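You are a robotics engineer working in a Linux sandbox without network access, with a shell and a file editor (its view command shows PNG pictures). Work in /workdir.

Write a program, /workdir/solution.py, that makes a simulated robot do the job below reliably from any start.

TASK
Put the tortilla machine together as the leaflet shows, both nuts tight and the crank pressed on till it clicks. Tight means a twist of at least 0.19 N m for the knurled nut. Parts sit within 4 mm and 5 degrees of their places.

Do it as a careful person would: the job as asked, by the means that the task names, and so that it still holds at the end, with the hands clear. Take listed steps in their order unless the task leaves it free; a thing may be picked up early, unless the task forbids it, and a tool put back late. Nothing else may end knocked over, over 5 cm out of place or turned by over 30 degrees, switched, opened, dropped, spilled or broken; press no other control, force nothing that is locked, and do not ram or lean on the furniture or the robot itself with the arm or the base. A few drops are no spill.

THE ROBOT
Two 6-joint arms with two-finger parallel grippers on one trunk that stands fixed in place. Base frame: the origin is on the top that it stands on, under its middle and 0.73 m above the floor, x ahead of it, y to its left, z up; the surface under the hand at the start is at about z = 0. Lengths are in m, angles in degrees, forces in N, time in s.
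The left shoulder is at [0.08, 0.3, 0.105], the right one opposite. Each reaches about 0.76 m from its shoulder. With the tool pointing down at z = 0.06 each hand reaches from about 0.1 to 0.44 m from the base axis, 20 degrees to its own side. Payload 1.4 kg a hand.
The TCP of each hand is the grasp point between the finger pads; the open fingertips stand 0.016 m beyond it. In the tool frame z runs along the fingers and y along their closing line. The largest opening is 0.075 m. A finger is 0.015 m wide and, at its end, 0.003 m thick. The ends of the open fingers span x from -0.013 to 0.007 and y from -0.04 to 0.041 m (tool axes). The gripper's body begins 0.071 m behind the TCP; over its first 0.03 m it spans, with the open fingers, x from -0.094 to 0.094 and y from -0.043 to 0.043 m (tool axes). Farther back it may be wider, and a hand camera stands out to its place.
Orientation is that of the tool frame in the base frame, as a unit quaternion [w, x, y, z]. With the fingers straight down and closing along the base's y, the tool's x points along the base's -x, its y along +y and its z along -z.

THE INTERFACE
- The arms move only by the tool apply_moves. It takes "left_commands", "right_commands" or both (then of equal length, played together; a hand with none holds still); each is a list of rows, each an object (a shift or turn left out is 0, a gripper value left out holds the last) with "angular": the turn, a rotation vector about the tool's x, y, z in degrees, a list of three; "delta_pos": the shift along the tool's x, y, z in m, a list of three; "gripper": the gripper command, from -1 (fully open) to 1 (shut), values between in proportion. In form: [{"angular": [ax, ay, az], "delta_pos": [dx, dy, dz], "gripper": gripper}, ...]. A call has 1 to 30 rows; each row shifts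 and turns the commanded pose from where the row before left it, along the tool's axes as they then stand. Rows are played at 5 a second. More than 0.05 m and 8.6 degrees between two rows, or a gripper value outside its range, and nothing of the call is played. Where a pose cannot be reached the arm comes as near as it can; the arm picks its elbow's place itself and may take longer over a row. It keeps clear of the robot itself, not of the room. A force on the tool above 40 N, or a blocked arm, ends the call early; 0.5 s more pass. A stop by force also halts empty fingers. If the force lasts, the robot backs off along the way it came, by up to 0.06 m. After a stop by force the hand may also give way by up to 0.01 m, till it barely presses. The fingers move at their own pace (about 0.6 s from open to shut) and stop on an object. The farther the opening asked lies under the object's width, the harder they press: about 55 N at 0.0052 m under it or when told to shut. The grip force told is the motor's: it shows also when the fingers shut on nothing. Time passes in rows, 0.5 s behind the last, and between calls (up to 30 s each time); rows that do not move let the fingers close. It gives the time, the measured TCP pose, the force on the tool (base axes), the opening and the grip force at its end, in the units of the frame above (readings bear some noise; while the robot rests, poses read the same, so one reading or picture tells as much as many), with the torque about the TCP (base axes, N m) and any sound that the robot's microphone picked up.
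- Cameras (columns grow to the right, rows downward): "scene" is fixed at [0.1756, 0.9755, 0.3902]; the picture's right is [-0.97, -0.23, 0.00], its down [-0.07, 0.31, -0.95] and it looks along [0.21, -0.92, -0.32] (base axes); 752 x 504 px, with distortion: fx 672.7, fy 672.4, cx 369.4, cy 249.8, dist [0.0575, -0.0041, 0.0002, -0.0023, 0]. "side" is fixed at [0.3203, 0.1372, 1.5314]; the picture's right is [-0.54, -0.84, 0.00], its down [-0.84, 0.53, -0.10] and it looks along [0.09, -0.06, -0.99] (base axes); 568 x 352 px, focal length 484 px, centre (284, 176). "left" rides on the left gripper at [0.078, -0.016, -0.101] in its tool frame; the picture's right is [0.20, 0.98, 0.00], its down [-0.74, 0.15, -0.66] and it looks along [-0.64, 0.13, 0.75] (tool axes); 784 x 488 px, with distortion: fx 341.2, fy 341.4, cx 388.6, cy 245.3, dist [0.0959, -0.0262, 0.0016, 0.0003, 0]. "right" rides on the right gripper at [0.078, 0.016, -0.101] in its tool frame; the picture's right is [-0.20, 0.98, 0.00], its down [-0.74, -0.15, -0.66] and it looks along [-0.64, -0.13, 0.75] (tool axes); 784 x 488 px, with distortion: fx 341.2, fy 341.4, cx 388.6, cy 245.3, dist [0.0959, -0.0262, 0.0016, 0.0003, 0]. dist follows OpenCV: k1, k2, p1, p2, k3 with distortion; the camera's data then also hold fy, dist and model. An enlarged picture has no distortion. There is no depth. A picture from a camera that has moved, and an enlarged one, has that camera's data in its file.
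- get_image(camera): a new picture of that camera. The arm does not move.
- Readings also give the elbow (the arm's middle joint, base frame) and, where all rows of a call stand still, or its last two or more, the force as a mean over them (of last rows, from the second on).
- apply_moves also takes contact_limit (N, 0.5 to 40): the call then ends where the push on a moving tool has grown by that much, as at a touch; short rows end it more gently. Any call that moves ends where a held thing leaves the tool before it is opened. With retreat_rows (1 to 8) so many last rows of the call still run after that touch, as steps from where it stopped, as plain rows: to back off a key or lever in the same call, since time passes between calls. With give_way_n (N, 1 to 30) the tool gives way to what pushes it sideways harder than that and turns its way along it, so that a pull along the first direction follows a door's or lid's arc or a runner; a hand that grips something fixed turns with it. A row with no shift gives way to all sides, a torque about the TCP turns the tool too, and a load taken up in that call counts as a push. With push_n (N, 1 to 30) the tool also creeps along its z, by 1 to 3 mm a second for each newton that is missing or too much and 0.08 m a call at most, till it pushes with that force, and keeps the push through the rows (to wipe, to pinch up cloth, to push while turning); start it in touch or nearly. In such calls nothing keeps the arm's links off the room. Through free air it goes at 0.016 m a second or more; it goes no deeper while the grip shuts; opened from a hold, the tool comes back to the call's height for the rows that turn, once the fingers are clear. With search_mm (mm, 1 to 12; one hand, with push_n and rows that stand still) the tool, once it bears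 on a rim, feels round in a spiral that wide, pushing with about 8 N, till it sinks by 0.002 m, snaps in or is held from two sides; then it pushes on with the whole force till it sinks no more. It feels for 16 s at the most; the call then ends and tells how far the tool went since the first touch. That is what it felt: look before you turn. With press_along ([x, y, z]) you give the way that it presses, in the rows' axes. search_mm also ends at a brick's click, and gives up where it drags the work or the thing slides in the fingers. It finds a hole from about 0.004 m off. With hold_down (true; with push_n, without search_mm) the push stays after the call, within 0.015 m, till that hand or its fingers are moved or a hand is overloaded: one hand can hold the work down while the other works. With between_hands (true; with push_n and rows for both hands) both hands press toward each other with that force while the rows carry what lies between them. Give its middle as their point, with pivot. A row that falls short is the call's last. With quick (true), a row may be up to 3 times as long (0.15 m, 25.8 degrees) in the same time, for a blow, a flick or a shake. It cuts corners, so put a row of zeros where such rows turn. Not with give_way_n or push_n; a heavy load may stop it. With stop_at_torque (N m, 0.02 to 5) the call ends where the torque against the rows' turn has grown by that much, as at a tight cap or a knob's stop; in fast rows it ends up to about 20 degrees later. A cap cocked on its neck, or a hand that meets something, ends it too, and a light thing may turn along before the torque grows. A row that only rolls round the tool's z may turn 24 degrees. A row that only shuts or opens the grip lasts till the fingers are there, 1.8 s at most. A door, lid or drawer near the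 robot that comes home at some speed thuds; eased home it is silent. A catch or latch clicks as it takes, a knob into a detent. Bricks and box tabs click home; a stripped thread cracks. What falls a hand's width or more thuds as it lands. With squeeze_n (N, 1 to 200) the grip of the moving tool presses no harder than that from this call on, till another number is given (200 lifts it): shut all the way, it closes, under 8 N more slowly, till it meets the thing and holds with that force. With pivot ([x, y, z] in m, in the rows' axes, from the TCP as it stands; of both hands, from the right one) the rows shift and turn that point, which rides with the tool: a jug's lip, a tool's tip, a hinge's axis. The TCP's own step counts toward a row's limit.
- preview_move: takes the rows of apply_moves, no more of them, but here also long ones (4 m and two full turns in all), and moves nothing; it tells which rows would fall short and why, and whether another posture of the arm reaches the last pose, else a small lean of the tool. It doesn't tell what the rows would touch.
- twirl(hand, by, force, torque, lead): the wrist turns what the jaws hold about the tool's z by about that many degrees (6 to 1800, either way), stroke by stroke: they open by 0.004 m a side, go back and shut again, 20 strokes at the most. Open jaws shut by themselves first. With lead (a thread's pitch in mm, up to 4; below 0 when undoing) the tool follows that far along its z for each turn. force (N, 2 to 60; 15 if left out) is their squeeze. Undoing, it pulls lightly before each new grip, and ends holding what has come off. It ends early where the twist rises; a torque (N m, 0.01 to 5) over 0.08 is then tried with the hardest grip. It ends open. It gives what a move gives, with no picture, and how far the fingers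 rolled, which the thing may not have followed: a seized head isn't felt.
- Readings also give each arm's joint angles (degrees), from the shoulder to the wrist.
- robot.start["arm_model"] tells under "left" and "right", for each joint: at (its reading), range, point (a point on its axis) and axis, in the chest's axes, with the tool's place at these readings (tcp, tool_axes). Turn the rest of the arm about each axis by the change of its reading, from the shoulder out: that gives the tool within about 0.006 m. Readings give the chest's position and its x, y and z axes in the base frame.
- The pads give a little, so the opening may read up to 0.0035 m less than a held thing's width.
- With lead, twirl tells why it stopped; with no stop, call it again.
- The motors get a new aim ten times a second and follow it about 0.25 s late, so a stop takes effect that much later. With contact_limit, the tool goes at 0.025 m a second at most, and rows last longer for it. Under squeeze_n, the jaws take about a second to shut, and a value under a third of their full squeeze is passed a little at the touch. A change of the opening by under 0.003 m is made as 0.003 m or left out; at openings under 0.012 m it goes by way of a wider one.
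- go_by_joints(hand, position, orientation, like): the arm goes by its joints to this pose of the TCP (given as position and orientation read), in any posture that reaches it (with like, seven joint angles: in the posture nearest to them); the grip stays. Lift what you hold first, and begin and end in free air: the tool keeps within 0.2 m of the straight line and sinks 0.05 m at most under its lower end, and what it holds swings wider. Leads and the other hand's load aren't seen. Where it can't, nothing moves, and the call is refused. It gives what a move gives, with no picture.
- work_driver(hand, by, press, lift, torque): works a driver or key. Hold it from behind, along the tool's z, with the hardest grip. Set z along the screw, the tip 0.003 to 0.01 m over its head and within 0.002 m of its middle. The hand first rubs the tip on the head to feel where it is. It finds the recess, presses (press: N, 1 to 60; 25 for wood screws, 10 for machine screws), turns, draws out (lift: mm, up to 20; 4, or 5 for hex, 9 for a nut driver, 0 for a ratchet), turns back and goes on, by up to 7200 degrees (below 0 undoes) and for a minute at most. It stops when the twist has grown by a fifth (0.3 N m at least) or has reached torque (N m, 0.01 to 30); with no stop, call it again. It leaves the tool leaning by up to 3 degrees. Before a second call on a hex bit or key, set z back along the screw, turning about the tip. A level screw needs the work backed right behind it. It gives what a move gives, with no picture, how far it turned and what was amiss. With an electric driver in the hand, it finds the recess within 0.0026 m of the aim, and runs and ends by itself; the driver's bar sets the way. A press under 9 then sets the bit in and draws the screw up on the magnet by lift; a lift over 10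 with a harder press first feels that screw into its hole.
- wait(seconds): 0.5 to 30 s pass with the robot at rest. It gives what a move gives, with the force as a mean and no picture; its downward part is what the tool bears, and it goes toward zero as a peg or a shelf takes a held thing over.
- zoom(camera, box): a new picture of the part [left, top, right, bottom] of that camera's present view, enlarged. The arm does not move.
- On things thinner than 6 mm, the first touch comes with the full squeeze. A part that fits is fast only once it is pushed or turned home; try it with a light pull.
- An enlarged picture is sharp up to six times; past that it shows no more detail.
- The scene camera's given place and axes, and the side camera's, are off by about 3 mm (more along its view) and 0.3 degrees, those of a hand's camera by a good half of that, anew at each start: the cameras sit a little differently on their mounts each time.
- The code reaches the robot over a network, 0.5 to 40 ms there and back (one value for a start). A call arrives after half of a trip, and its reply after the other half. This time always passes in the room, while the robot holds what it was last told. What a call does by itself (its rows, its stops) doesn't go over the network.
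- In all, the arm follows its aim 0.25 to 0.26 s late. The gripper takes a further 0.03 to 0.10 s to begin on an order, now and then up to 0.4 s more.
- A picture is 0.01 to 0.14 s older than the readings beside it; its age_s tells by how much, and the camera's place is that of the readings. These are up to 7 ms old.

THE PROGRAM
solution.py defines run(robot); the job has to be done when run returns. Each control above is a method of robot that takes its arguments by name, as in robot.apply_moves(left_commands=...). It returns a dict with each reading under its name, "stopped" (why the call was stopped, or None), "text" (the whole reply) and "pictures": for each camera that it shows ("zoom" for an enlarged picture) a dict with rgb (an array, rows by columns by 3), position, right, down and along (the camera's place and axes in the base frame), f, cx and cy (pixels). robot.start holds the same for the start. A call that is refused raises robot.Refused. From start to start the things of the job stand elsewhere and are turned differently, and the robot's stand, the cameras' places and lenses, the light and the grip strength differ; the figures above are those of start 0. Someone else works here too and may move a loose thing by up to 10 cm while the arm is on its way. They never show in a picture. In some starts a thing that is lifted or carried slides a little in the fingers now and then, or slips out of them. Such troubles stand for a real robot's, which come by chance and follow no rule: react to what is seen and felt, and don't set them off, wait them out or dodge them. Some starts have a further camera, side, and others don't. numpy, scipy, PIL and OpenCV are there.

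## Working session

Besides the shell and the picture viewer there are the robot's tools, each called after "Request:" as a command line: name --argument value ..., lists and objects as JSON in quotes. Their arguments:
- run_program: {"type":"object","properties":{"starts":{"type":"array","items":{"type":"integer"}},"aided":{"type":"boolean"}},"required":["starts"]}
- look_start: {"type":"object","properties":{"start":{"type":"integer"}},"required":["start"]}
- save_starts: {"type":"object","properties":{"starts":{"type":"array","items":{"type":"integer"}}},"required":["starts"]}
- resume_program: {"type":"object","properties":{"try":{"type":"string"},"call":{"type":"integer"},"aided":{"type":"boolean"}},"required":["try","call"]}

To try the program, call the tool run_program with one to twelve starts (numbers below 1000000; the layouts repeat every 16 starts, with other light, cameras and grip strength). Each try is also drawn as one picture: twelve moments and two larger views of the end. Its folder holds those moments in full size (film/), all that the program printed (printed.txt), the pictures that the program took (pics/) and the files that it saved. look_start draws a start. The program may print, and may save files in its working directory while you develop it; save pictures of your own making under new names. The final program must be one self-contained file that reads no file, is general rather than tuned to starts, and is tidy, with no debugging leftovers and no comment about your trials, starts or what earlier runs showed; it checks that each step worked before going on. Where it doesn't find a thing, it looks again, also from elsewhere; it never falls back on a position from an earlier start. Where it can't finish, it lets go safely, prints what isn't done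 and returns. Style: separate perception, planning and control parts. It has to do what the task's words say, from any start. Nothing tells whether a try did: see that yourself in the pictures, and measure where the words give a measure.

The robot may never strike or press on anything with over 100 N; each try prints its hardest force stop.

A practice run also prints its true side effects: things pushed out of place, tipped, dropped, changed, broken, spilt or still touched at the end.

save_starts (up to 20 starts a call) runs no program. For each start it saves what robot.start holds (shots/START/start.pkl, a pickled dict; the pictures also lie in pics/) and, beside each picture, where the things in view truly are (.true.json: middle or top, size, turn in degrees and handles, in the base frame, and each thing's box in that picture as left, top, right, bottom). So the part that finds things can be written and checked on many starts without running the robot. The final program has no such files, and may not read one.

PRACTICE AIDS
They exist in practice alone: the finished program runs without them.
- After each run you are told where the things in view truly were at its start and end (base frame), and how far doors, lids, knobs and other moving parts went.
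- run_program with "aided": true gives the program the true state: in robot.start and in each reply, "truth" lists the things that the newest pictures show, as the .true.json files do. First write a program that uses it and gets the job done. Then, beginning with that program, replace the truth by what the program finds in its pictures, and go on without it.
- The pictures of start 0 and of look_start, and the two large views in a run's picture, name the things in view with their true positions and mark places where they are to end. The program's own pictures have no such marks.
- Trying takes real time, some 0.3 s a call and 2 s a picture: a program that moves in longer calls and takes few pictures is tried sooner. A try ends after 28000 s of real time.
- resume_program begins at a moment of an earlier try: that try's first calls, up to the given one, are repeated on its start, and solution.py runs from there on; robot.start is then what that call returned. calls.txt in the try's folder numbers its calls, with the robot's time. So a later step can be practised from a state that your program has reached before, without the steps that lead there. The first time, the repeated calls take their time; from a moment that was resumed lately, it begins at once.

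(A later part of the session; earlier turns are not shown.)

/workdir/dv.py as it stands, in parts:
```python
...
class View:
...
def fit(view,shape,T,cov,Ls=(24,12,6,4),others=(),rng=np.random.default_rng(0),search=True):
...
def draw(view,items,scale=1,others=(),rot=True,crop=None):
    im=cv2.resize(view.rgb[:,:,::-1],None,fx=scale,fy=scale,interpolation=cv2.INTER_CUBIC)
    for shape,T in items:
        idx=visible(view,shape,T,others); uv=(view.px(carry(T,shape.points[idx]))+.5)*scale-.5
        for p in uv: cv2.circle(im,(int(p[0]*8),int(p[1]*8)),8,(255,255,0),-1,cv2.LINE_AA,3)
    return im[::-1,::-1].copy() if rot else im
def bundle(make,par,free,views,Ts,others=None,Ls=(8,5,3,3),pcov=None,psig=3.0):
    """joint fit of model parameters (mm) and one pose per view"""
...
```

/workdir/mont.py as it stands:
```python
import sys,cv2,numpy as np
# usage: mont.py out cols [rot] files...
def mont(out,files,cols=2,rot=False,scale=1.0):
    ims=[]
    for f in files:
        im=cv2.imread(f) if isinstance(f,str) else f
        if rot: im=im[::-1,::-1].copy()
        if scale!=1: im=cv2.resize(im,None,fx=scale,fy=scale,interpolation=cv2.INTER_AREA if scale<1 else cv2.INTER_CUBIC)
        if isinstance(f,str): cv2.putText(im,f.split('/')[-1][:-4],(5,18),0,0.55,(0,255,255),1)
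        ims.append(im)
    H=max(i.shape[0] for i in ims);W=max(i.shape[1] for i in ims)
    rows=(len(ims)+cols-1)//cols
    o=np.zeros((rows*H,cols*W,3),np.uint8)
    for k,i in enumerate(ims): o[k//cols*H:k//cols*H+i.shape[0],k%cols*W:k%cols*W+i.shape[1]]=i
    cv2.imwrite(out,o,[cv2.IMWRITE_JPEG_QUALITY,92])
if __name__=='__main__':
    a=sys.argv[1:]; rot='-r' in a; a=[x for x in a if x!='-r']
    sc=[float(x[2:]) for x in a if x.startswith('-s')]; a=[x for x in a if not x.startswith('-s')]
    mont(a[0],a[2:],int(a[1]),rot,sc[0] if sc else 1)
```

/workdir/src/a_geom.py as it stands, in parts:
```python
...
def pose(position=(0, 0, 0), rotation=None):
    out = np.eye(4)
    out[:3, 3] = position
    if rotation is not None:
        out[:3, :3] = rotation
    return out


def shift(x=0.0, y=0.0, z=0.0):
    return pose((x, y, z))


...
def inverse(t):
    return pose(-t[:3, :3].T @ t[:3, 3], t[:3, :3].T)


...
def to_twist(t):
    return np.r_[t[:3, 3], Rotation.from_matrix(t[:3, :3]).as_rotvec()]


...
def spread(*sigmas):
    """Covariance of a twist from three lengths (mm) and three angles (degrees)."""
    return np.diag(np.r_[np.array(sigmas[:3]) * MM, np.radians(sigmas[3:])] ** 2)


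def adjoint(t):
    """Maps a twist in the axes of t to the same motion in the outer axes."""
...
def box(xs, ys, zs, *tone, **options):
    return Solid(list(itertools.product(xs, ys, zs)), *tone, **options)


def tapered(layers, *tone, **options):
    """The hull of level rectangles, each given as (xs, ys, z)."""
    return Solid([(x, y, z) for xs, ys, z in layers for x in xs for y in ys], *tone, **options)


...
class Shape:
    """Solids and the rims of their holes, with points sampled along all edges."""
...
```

View /workdir/v/a.jpg

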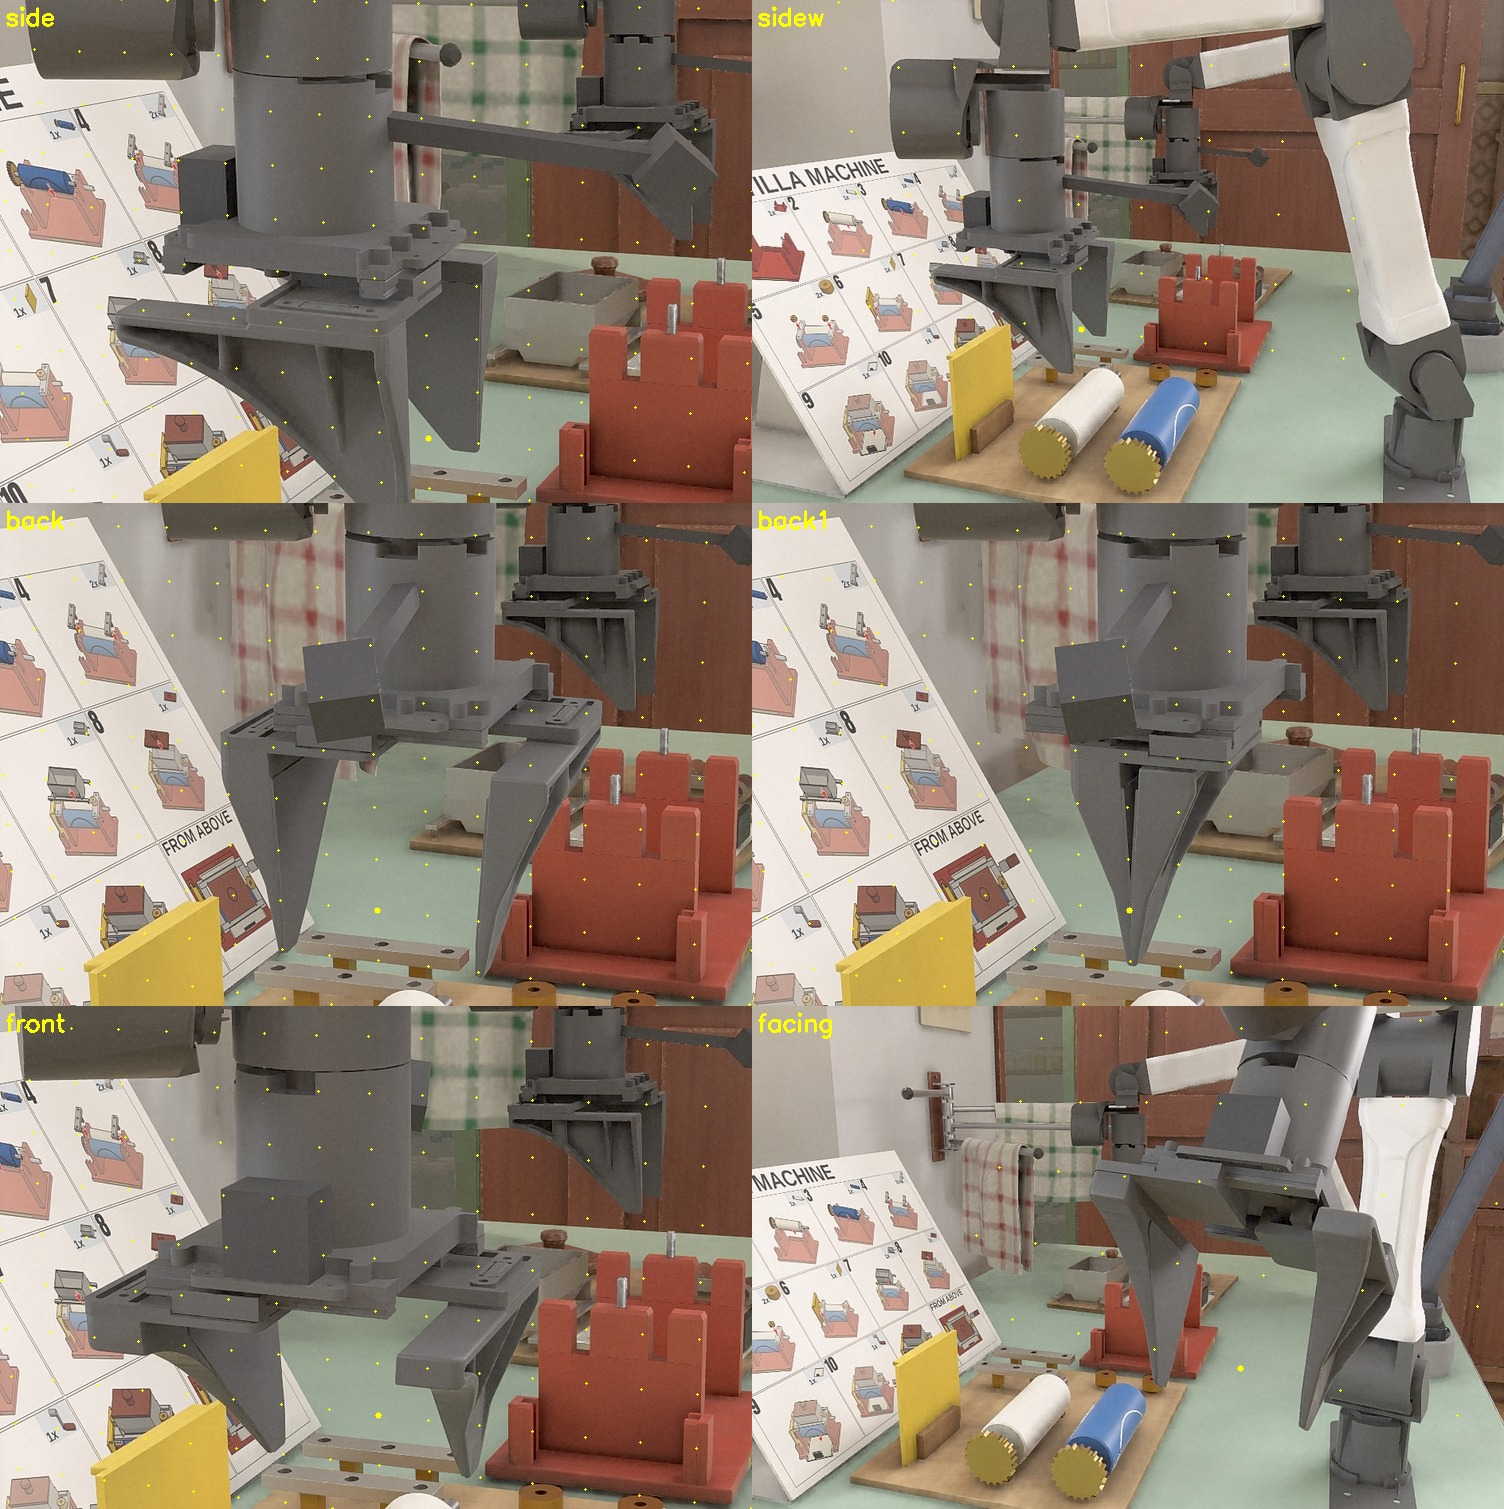

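View /workdir/v/b.jpg

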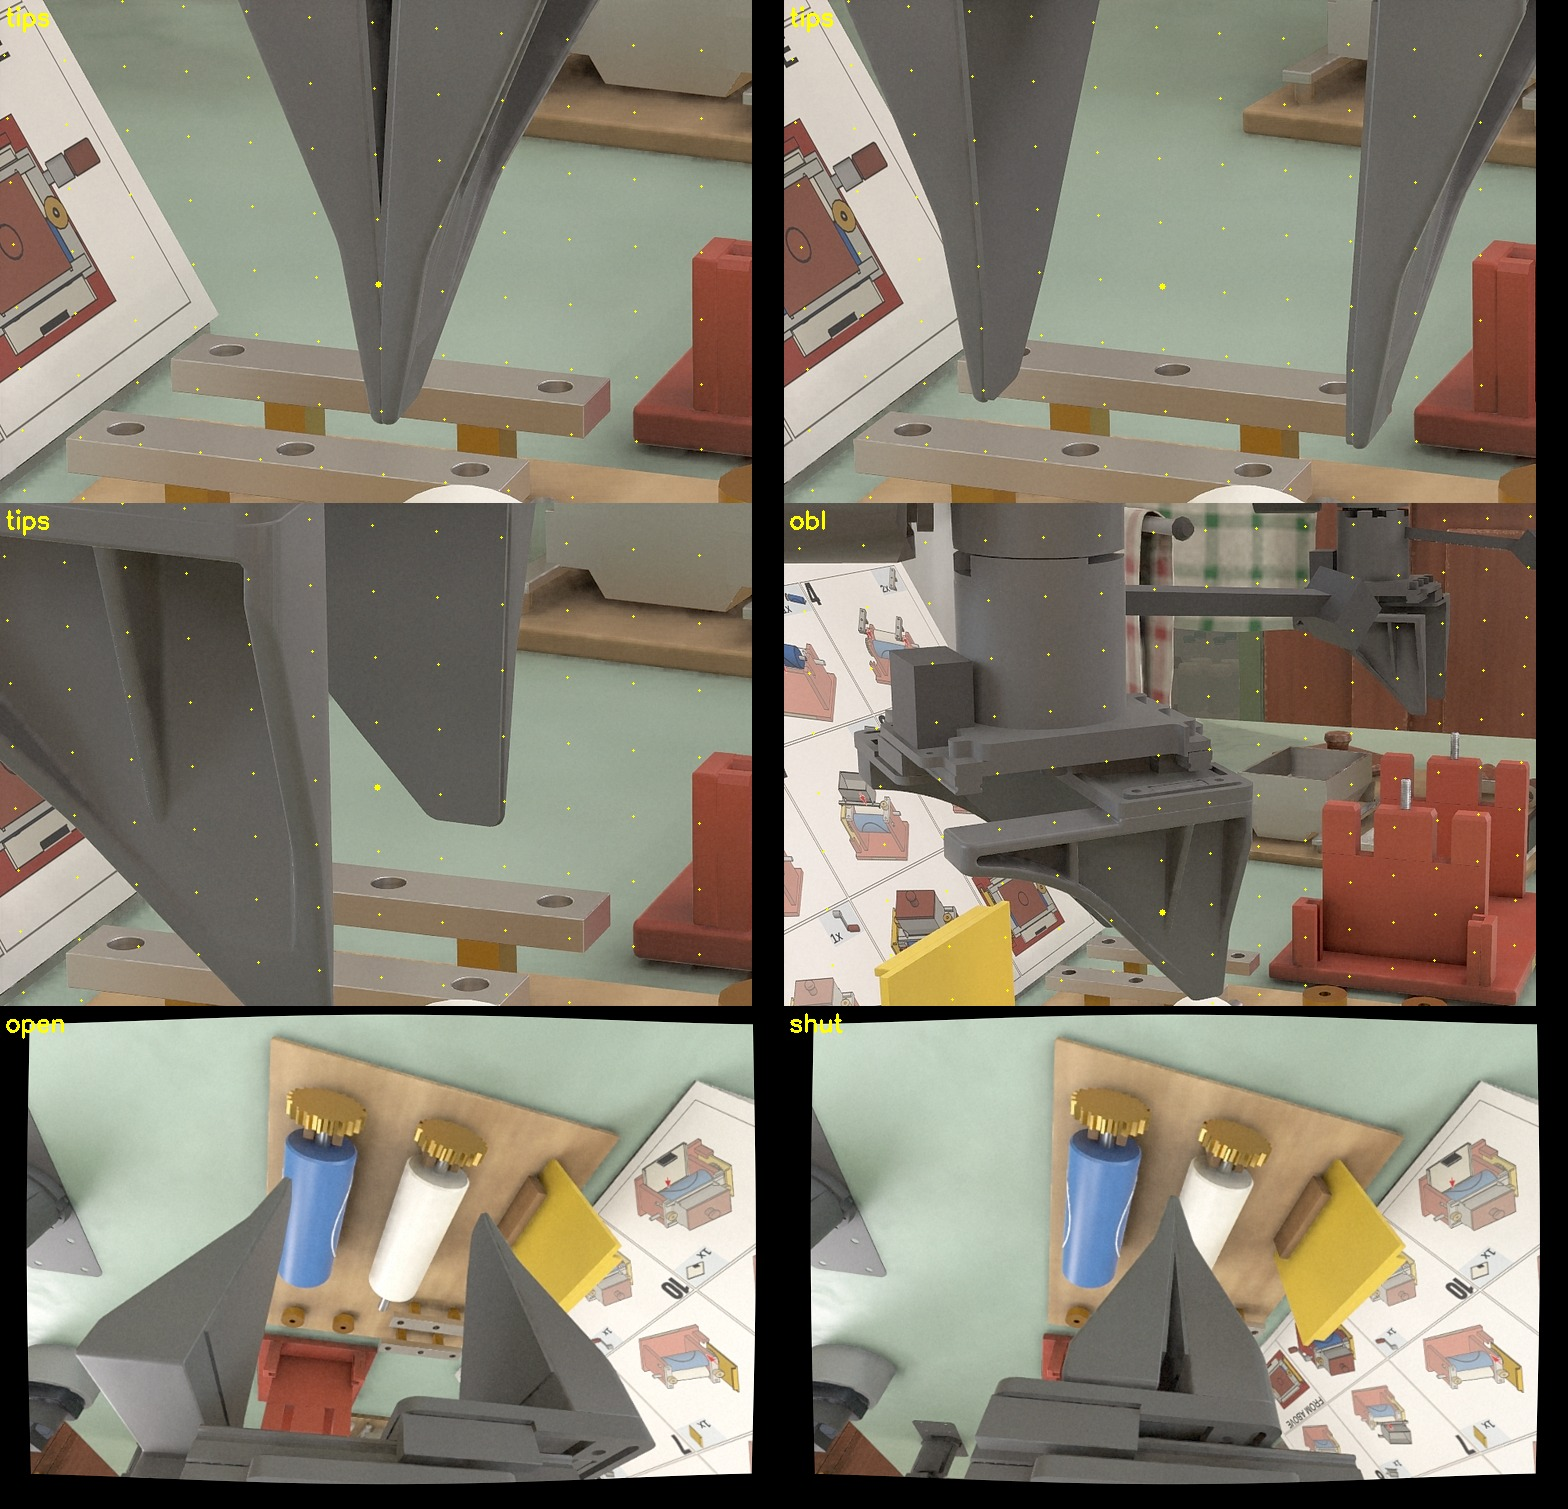

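```bash
cd /workdir; cat > m_grip.py <<'E'
from dv import *
gp=dict(zt=16,xb0=-5,xf0=7,t0=2.3,z1=-4,xb1=-21,xf1=8,t1=6.5,z2=-30,xb2=-43,xf2=9,t2=16,i2=1.5,z3=-45,xf3=9,t3=21,i3=2.5,z4=-58,xb4=-95,tb=9)
def grip(p,op=75):
    g=type('P',(),p); S=[]
    for s in (-1,1):
        Y=lambda a,b:(s*(op/2+a),s*(op/2+b))
        A=((g.xb0,g.xf0),Y(0,g.t0),g.zt);B=((g.xb1,g.xf1),Y(0,g.t1),g.z1);C=((g.xb2,g.xf2),Y(g.i2,g.t2),g.z2);D=((-62,g.xf3),Y(g.i3,g.t3),g.z3)
        S+=[tapered([A,B]),tapered([B,C]),tapered([C,D]),box((g.xb4,g.xf3),Y(g.i3,g.t3),(g.z4,g.z3))]
    return Shape(S)
def toolpose(r,h):
    q=r[h+'_orientation']; return pose(r[h+'_position'],Rotation.from_quat([*q[1:],q[0]]).as_matrix())
if __name__=='__main__':
    P=pickle.load(open('runs/009_start8/pics.pkl','rb'))
    ims=[]
    for i in (0,2,12,11,10,9,3,7):
        name,r,pic=P[i]; v=View(pic); T=inverse(v.read)@toolpose(r,'left'); sh=grip(gp,r['left_opening']*1000)
        T1,q=fit(v,sh,T,spread(4,4,4,2,2,3) if name not in('open','shut') else spread(2,2,2,.2,.2,.2),Ls=(30,16,8,5) if name not in('open','shut') else (10,6,4)); print(name,q,to_twist(inverse(T)@T1)*[1e3,1e3,1e3,57,57,57])
        ims.append(draw(v,[(sh,T1)],rot=False))
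    mont('v/a.jpg',ims,2)
E
python3 m_grip.py
```

```text
side 0.48721722371319653 [-2.641 -2.431 -4.553 -0.511 -0.869 -1.96 ]
back 0.5243873029295002 [-6.355 -0.022  8.495 -4.458 -6.31  -3.565]
front 0.4370619229933357 [-1.88  -2.816  1.918  2.242  4.104 -3.618]
obl 0.4861684334281966 [-7.306 12.649 -2.563  0.56   2.213 -0.927]
tips 0.46551638237019816 [ 2.339  8.081 -0.799  0.416  0.155 -3.054]
tips 0.6039310867131081 [ 1.612 -3.981  2.027 -1.173  0.299 -3.453]
open 0.4171964612254158 [ 0.218 -1.273 -3.473 -0.151  0.088  0.002]
shut 0.3343566944107682 [-3.735 -0.443 -1.889 -0.149  0.107  0.15 ]
```

View /workdir/v/a.jpg

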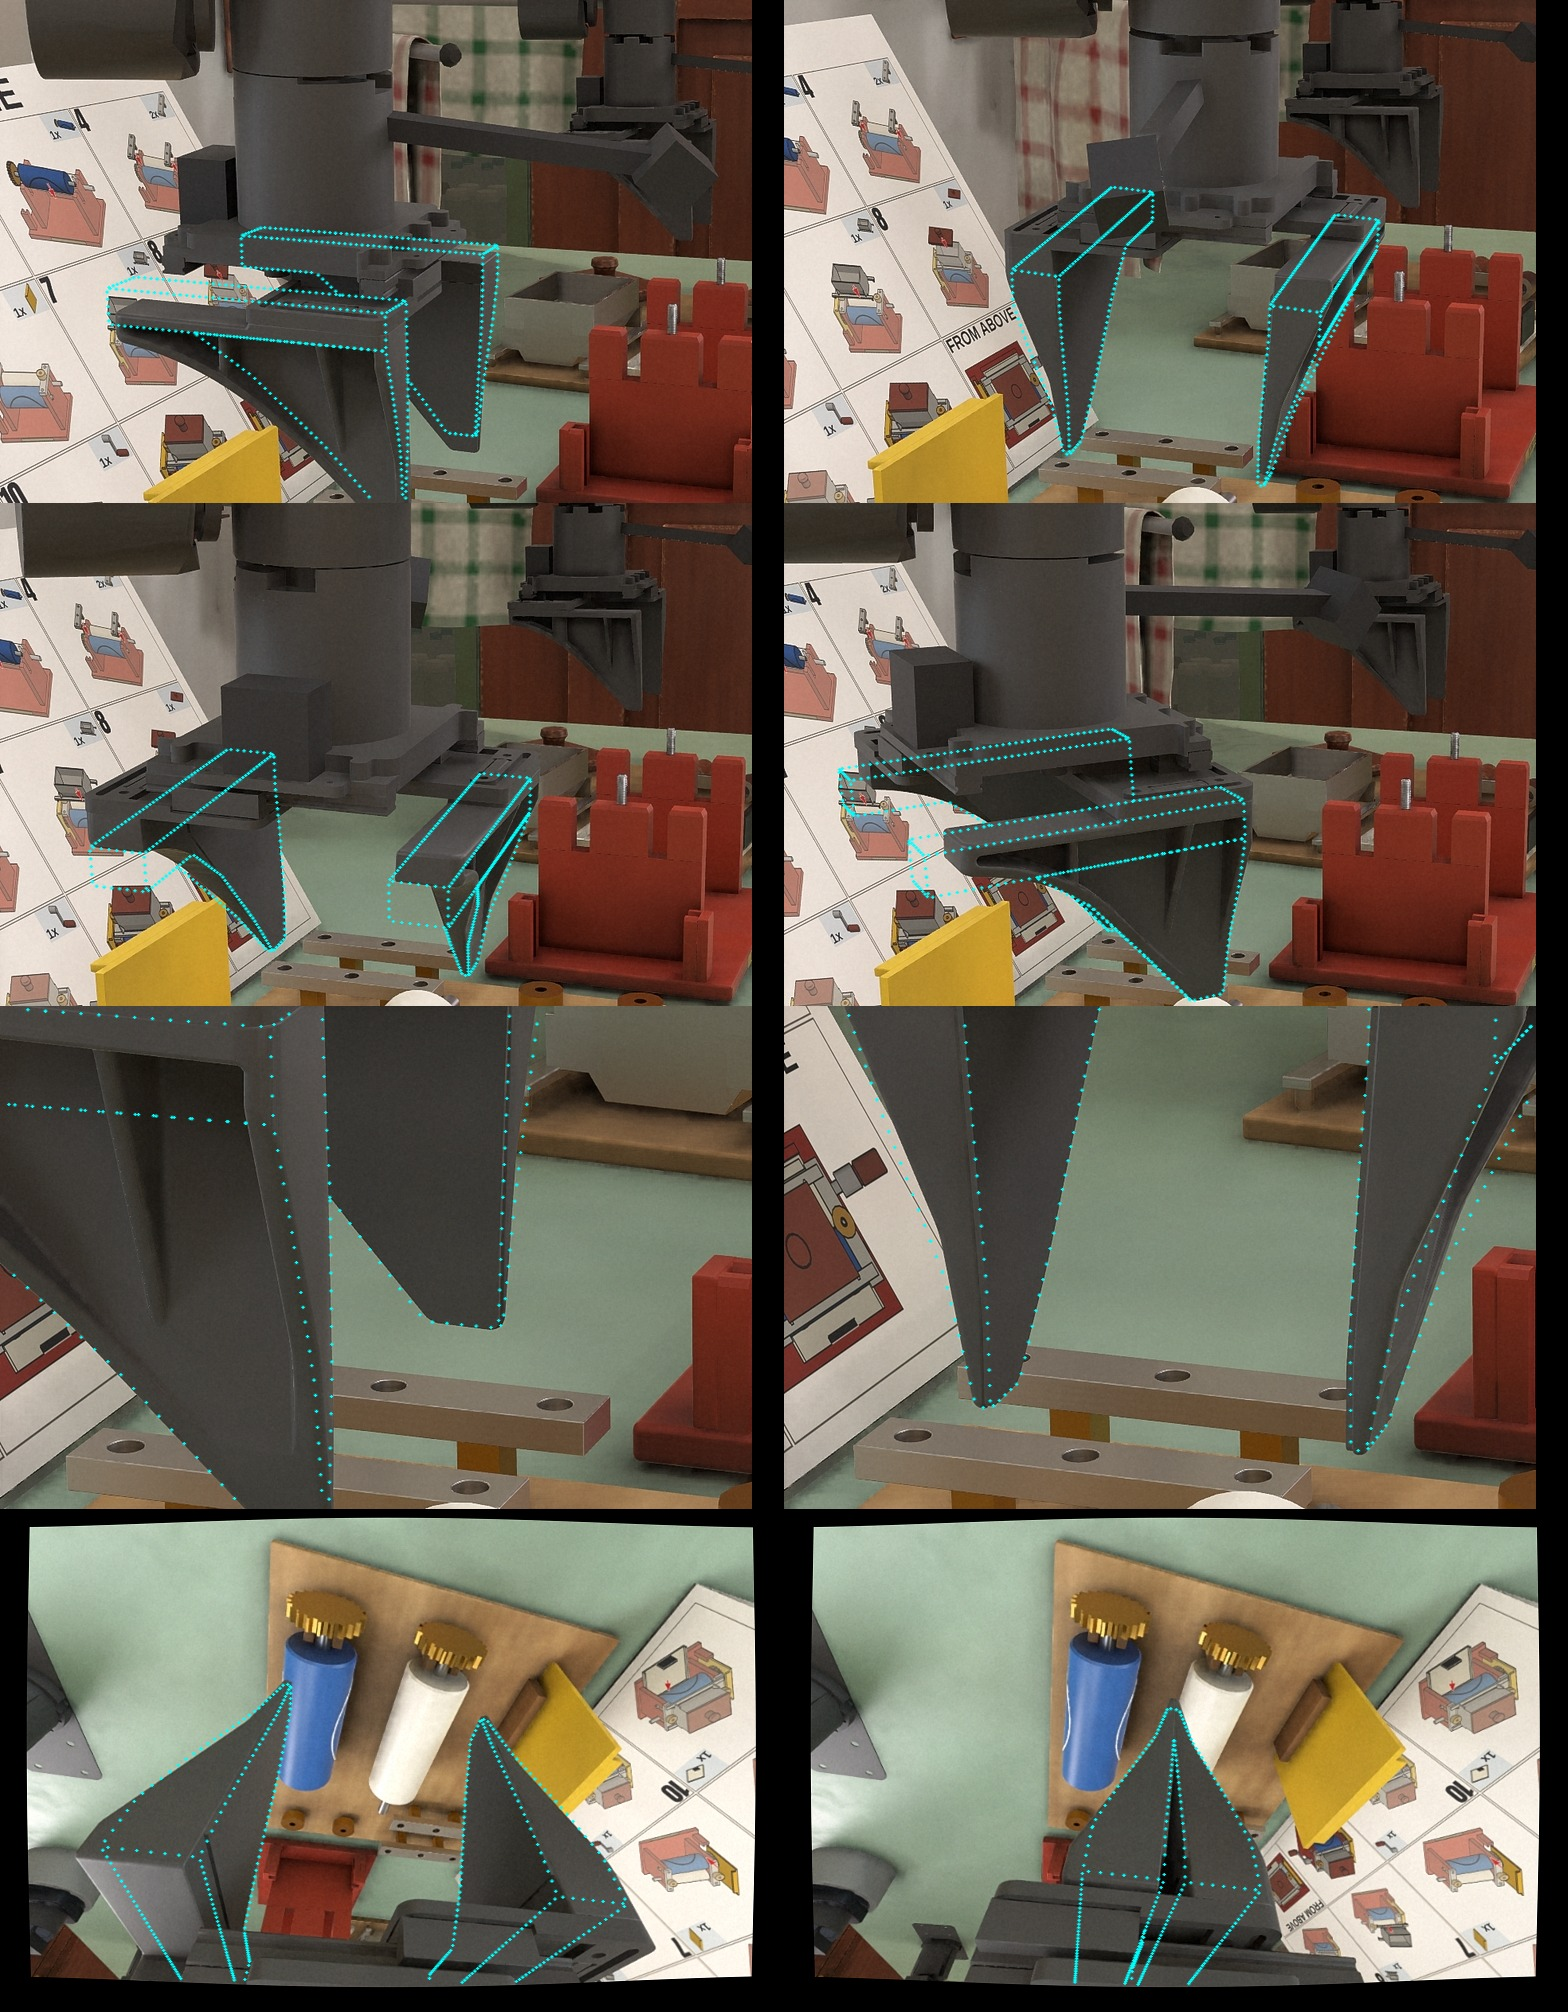

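```bash
cd /workdir; cat > t3.py <<'E'
from m_grip import *
import m_grip
def grip2(p,op=75):
    g=type('P',(),p); S=[]
    for s in (-1,1):
        Y=lambda a,b:(s*(op/2+a),s*(op/2+b))
        A=((g.xb0,g.xf0),Y(0,g.t0),g.zt);B=((g.xb1,g.xf1),Y(0,g.t1),g.z1);C=((g.xb2,g.xf2),Y(g.i2,g.t2),g.z2);D=((-62,g.xf3),Y(g.i3,g.t3),g.z3)
        S+=[tapered([A,B]),tapered([B,C]),tapered([C,D]),box((-90,g.xf3+2),Y(g.i3-1,g.t3+1),(-60,g.z3),outline=False)]
    S.append(box((-90,10),(-60,60),(-75,-52),outline=False))
    return Shape(S,spacing=0.0015)
V=[];T0=[]
for s in range(16):
    d=pickle.load(open(f'shots/{s}/start.pkl','rb'))
    for h in HANDS:
        v=View(d['pictures'][h]); V.append(v); T0.append(inverse(v.read)@toolpose(d,h))
print(np.round(inverse(T0[0]),4),np.std([inverse(t)[:3,3] for t in T0[::2]],0),np.mean([inverse(t)[:3,3] for t in T0[::2]],0),np.mean([inverse(t)[:3,3] for t in T0[1::2]],0))
gp.update(z3=-47,t3=21,t2=15,t1=5.8,xf1=7.5,xf2=8,xf3=8.5,i2=1,i3=2)
Ts=T0
free=['t0','t1','t2','t3','xb0','xb1','xb2','xf1','xf2','xf3','i2','i3','xf0','zt','z1']
for rep in range(4):
    sh=grip2(gp); Ts=[]
    for v,T in zip(V,T0):
        C=inverse(T); A=adjoint(C); t,q=fit(v,sh,T,A@spread(1.7,1.7,2.5,.2,.2,.2)@A.T,Ls=(14,6,4,3)); Ts.append(t)
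    gp,Ts=bundle(grip2,gp,free,V,Ts,Ls=(4,3),pcov=spread(.3,.3,.3,.01,.01,.01),psig=0.3)
    D=np.array([to_twist(inverse(a)@b)*[1e3,1e3,1e3,57,57,57] for a,b in zip(T0,Ts)]); print(D[::2].mean(0),D[1::2].mean(0),D.std(0))
    m=D.mean(0)
    for k in gp:
        if k[0]=='x': gp[k]+=m[0]
        if k[0]=='z': gp[k]+=m[2]
print(D[16:18]); print({k:round(float(v),2) for k,v in gp.items()})
sh=grip2(gp)
mont('v/a.jpg',[draw(V[i],[(grip2(gp),Ts[i]@shift(-m[0]*MM,0,-m[2]*MM))],2,rot=False)[300:900,100:1450] for i in (2,5)],1,scale=0.8)
E
python3 t3.py
```

```text
[[ 0.203 -0.739 -0.642  0.078]
 [ 0.979  0.152  0.134 -0.016]
 [-0.002 -0.656  0.754 -0.1  ]
 [ 0.     0.     0.     1.   ]] [0. 0. 0.] [ 0.078 -0.016 -0.1  ] [ 0.078  0.016 -0.101]
t0=3.01(0.03) t1=6.17(0.04) t2=14.72(0.06) t3=21.76(0.09) xb0=-4.85(0.10) xb1=-23.67(0.12) xb2=-43.55(0.18) xf1=7.96(0.06) xf2=8.03(0.07) xf3=8.35(0.09) i2=1.59(0.03) i3=2.34(0.05) xf0=6.92(0.06) zt=16.78(0.07) z1=-7.67(0.14)
q [0.76 0.84 0.76 0.86 0.76 0.81 0.76 0.84 0.73 0.78 0.73 0.81 0.76 0.75 0.89 0.79 0.82 0.76 0.76 0.83 0.74 0.77 0.88 0.86 0.73 0.85 0.75 0.81 0.76 0.84 0.74 0.81]
[-1.163 -0.391 -0.717 -0.187  0.109 -0.086] [-1.097  0.287 -1.89   0.079  0.085 -0.05 ] [1.365 1.277 1.422 0.16  0.062 0.086]
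t0=2.97(0.03) t1=6.41(0.03) t2=14.69(0.07) t3=21.64(0.08) xb0=-5.99(0.09) xb1=-26.18(0.12) xb2=-44.64(0.21) xf1=7.15(0.06) xf2=7.04(0.07) xf3=7.32(0.09) i2=1.63(0.03) i3=2.40(0.05) xf0=5.81(0.06) zt=15.64(0.07) z1=-10.77(0.14)
q [0.78 0.84 0.79 0.87 0.82 0.81 0.8  0.84 0.76 0.79 0.74 0.81 0.81 0.75 0.89 0.79 0.82 0.78 0.79 0.83 0.75 0.78 0.88 0.86 0.75 0.85 0.79 0.81 0.79 0.84 0.74 0.81]
[ 0.034 -0.337  0.315 -0.052  0.005  0.064] [-0.053  0.308 -0.638  0.124  0.035 -0.005] [1.346 1.268 1.366 0.135 0.067 0.086]
t0=2.95(0.03) t1=6.49(0.03) t2=14.64(0.07) t3=21.48(0.08) xb0=-6.01(0.09) xb1=-26.77(0.11) xb2=-44.51(0.22) xf1=7.27(0.06) xf2=7.10(0.07) xf3=7.43(0.09) i2=1.61(0.03) i3=2.37(0.05) xf0=5.77(0.06) zt=15.56(0.07) z1=-11.70(0.14)
q [0.78 0.84 0.8  0.87 0.82 0.81 0.81 0.85 0.77 0.79 0.76 0.8  0.82 0.75 0.89 0.79 0.82 0.78 0.8  0.83 0.75 0.78 0.88 0.86 0.76 0.84 0.8  0.81 0.82 0.84 0.76 0.81]
[ 0.077 -0.312  0.377 -0.02  -0.026  0.144] [-0.054  0.308 -0.509  0.143  0.033 -0.016] [1.341 1.262 1.359 0.137 0.072 0.121]
t0=2.94(0.03) t1=6.54(0.03) t2=14.59(0.07) t3=21.37(0.08) xb0=-6.02(0.09) xb1=-27.03(0.11) xb2=-44.32(0.22) xf1=7.33(0.06) xf2=7.17(0.07) xf3=7.53(0.08) i2=1.58(0.03) i3=2.32(0.05) xf0=5.77(0.06) zt=15.52(0.07) z1=-12.11(0.13)
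q [0.79 0.84 0.81 0.86 0.83 0.81 0.82 0.84 0.77 0.78 0.76 0.8  0.83 0.75 0.89 0.79 0.82 0.77 0.8  0.84 0.76 0.78 0.88 0.86 0.76 0.84 0.81 0.81 0.82 0.85 0.76 0.81]
[ 0.08  -0.306  0.417 -0.024 -0.031  0.164] [-0.06   0.309 -0.451  0.16   0.036 -0.02 ] [1.341 1.26  1.359 0.146 0.076 0.13 ]
[[ 2.267 -1.536 -1.412 -0.242  0.083  0.122]
 [ 1.738 -1.905 -1.207  0.191  0.046 -0.08 ]]
{'zt': 15.5, 'xb0': -6.01, 'xf0': 5.78, 't0': 2.94, 'z1': -12.13, 'xb1': -27.02, 'xf1': 7.34, 't1': 6.54, 'z2': -31.55, 'xb2': -44.31, 'xf2': 7.18, 't2': 14.59, 'i2': 1.58, 'z3': -48.55, 'xf3': 7.54, 't3': 21.37, 'i3': 2.32, 'z4': -59.55, 'xb4': -96.12, 'tb': 9.0}
```

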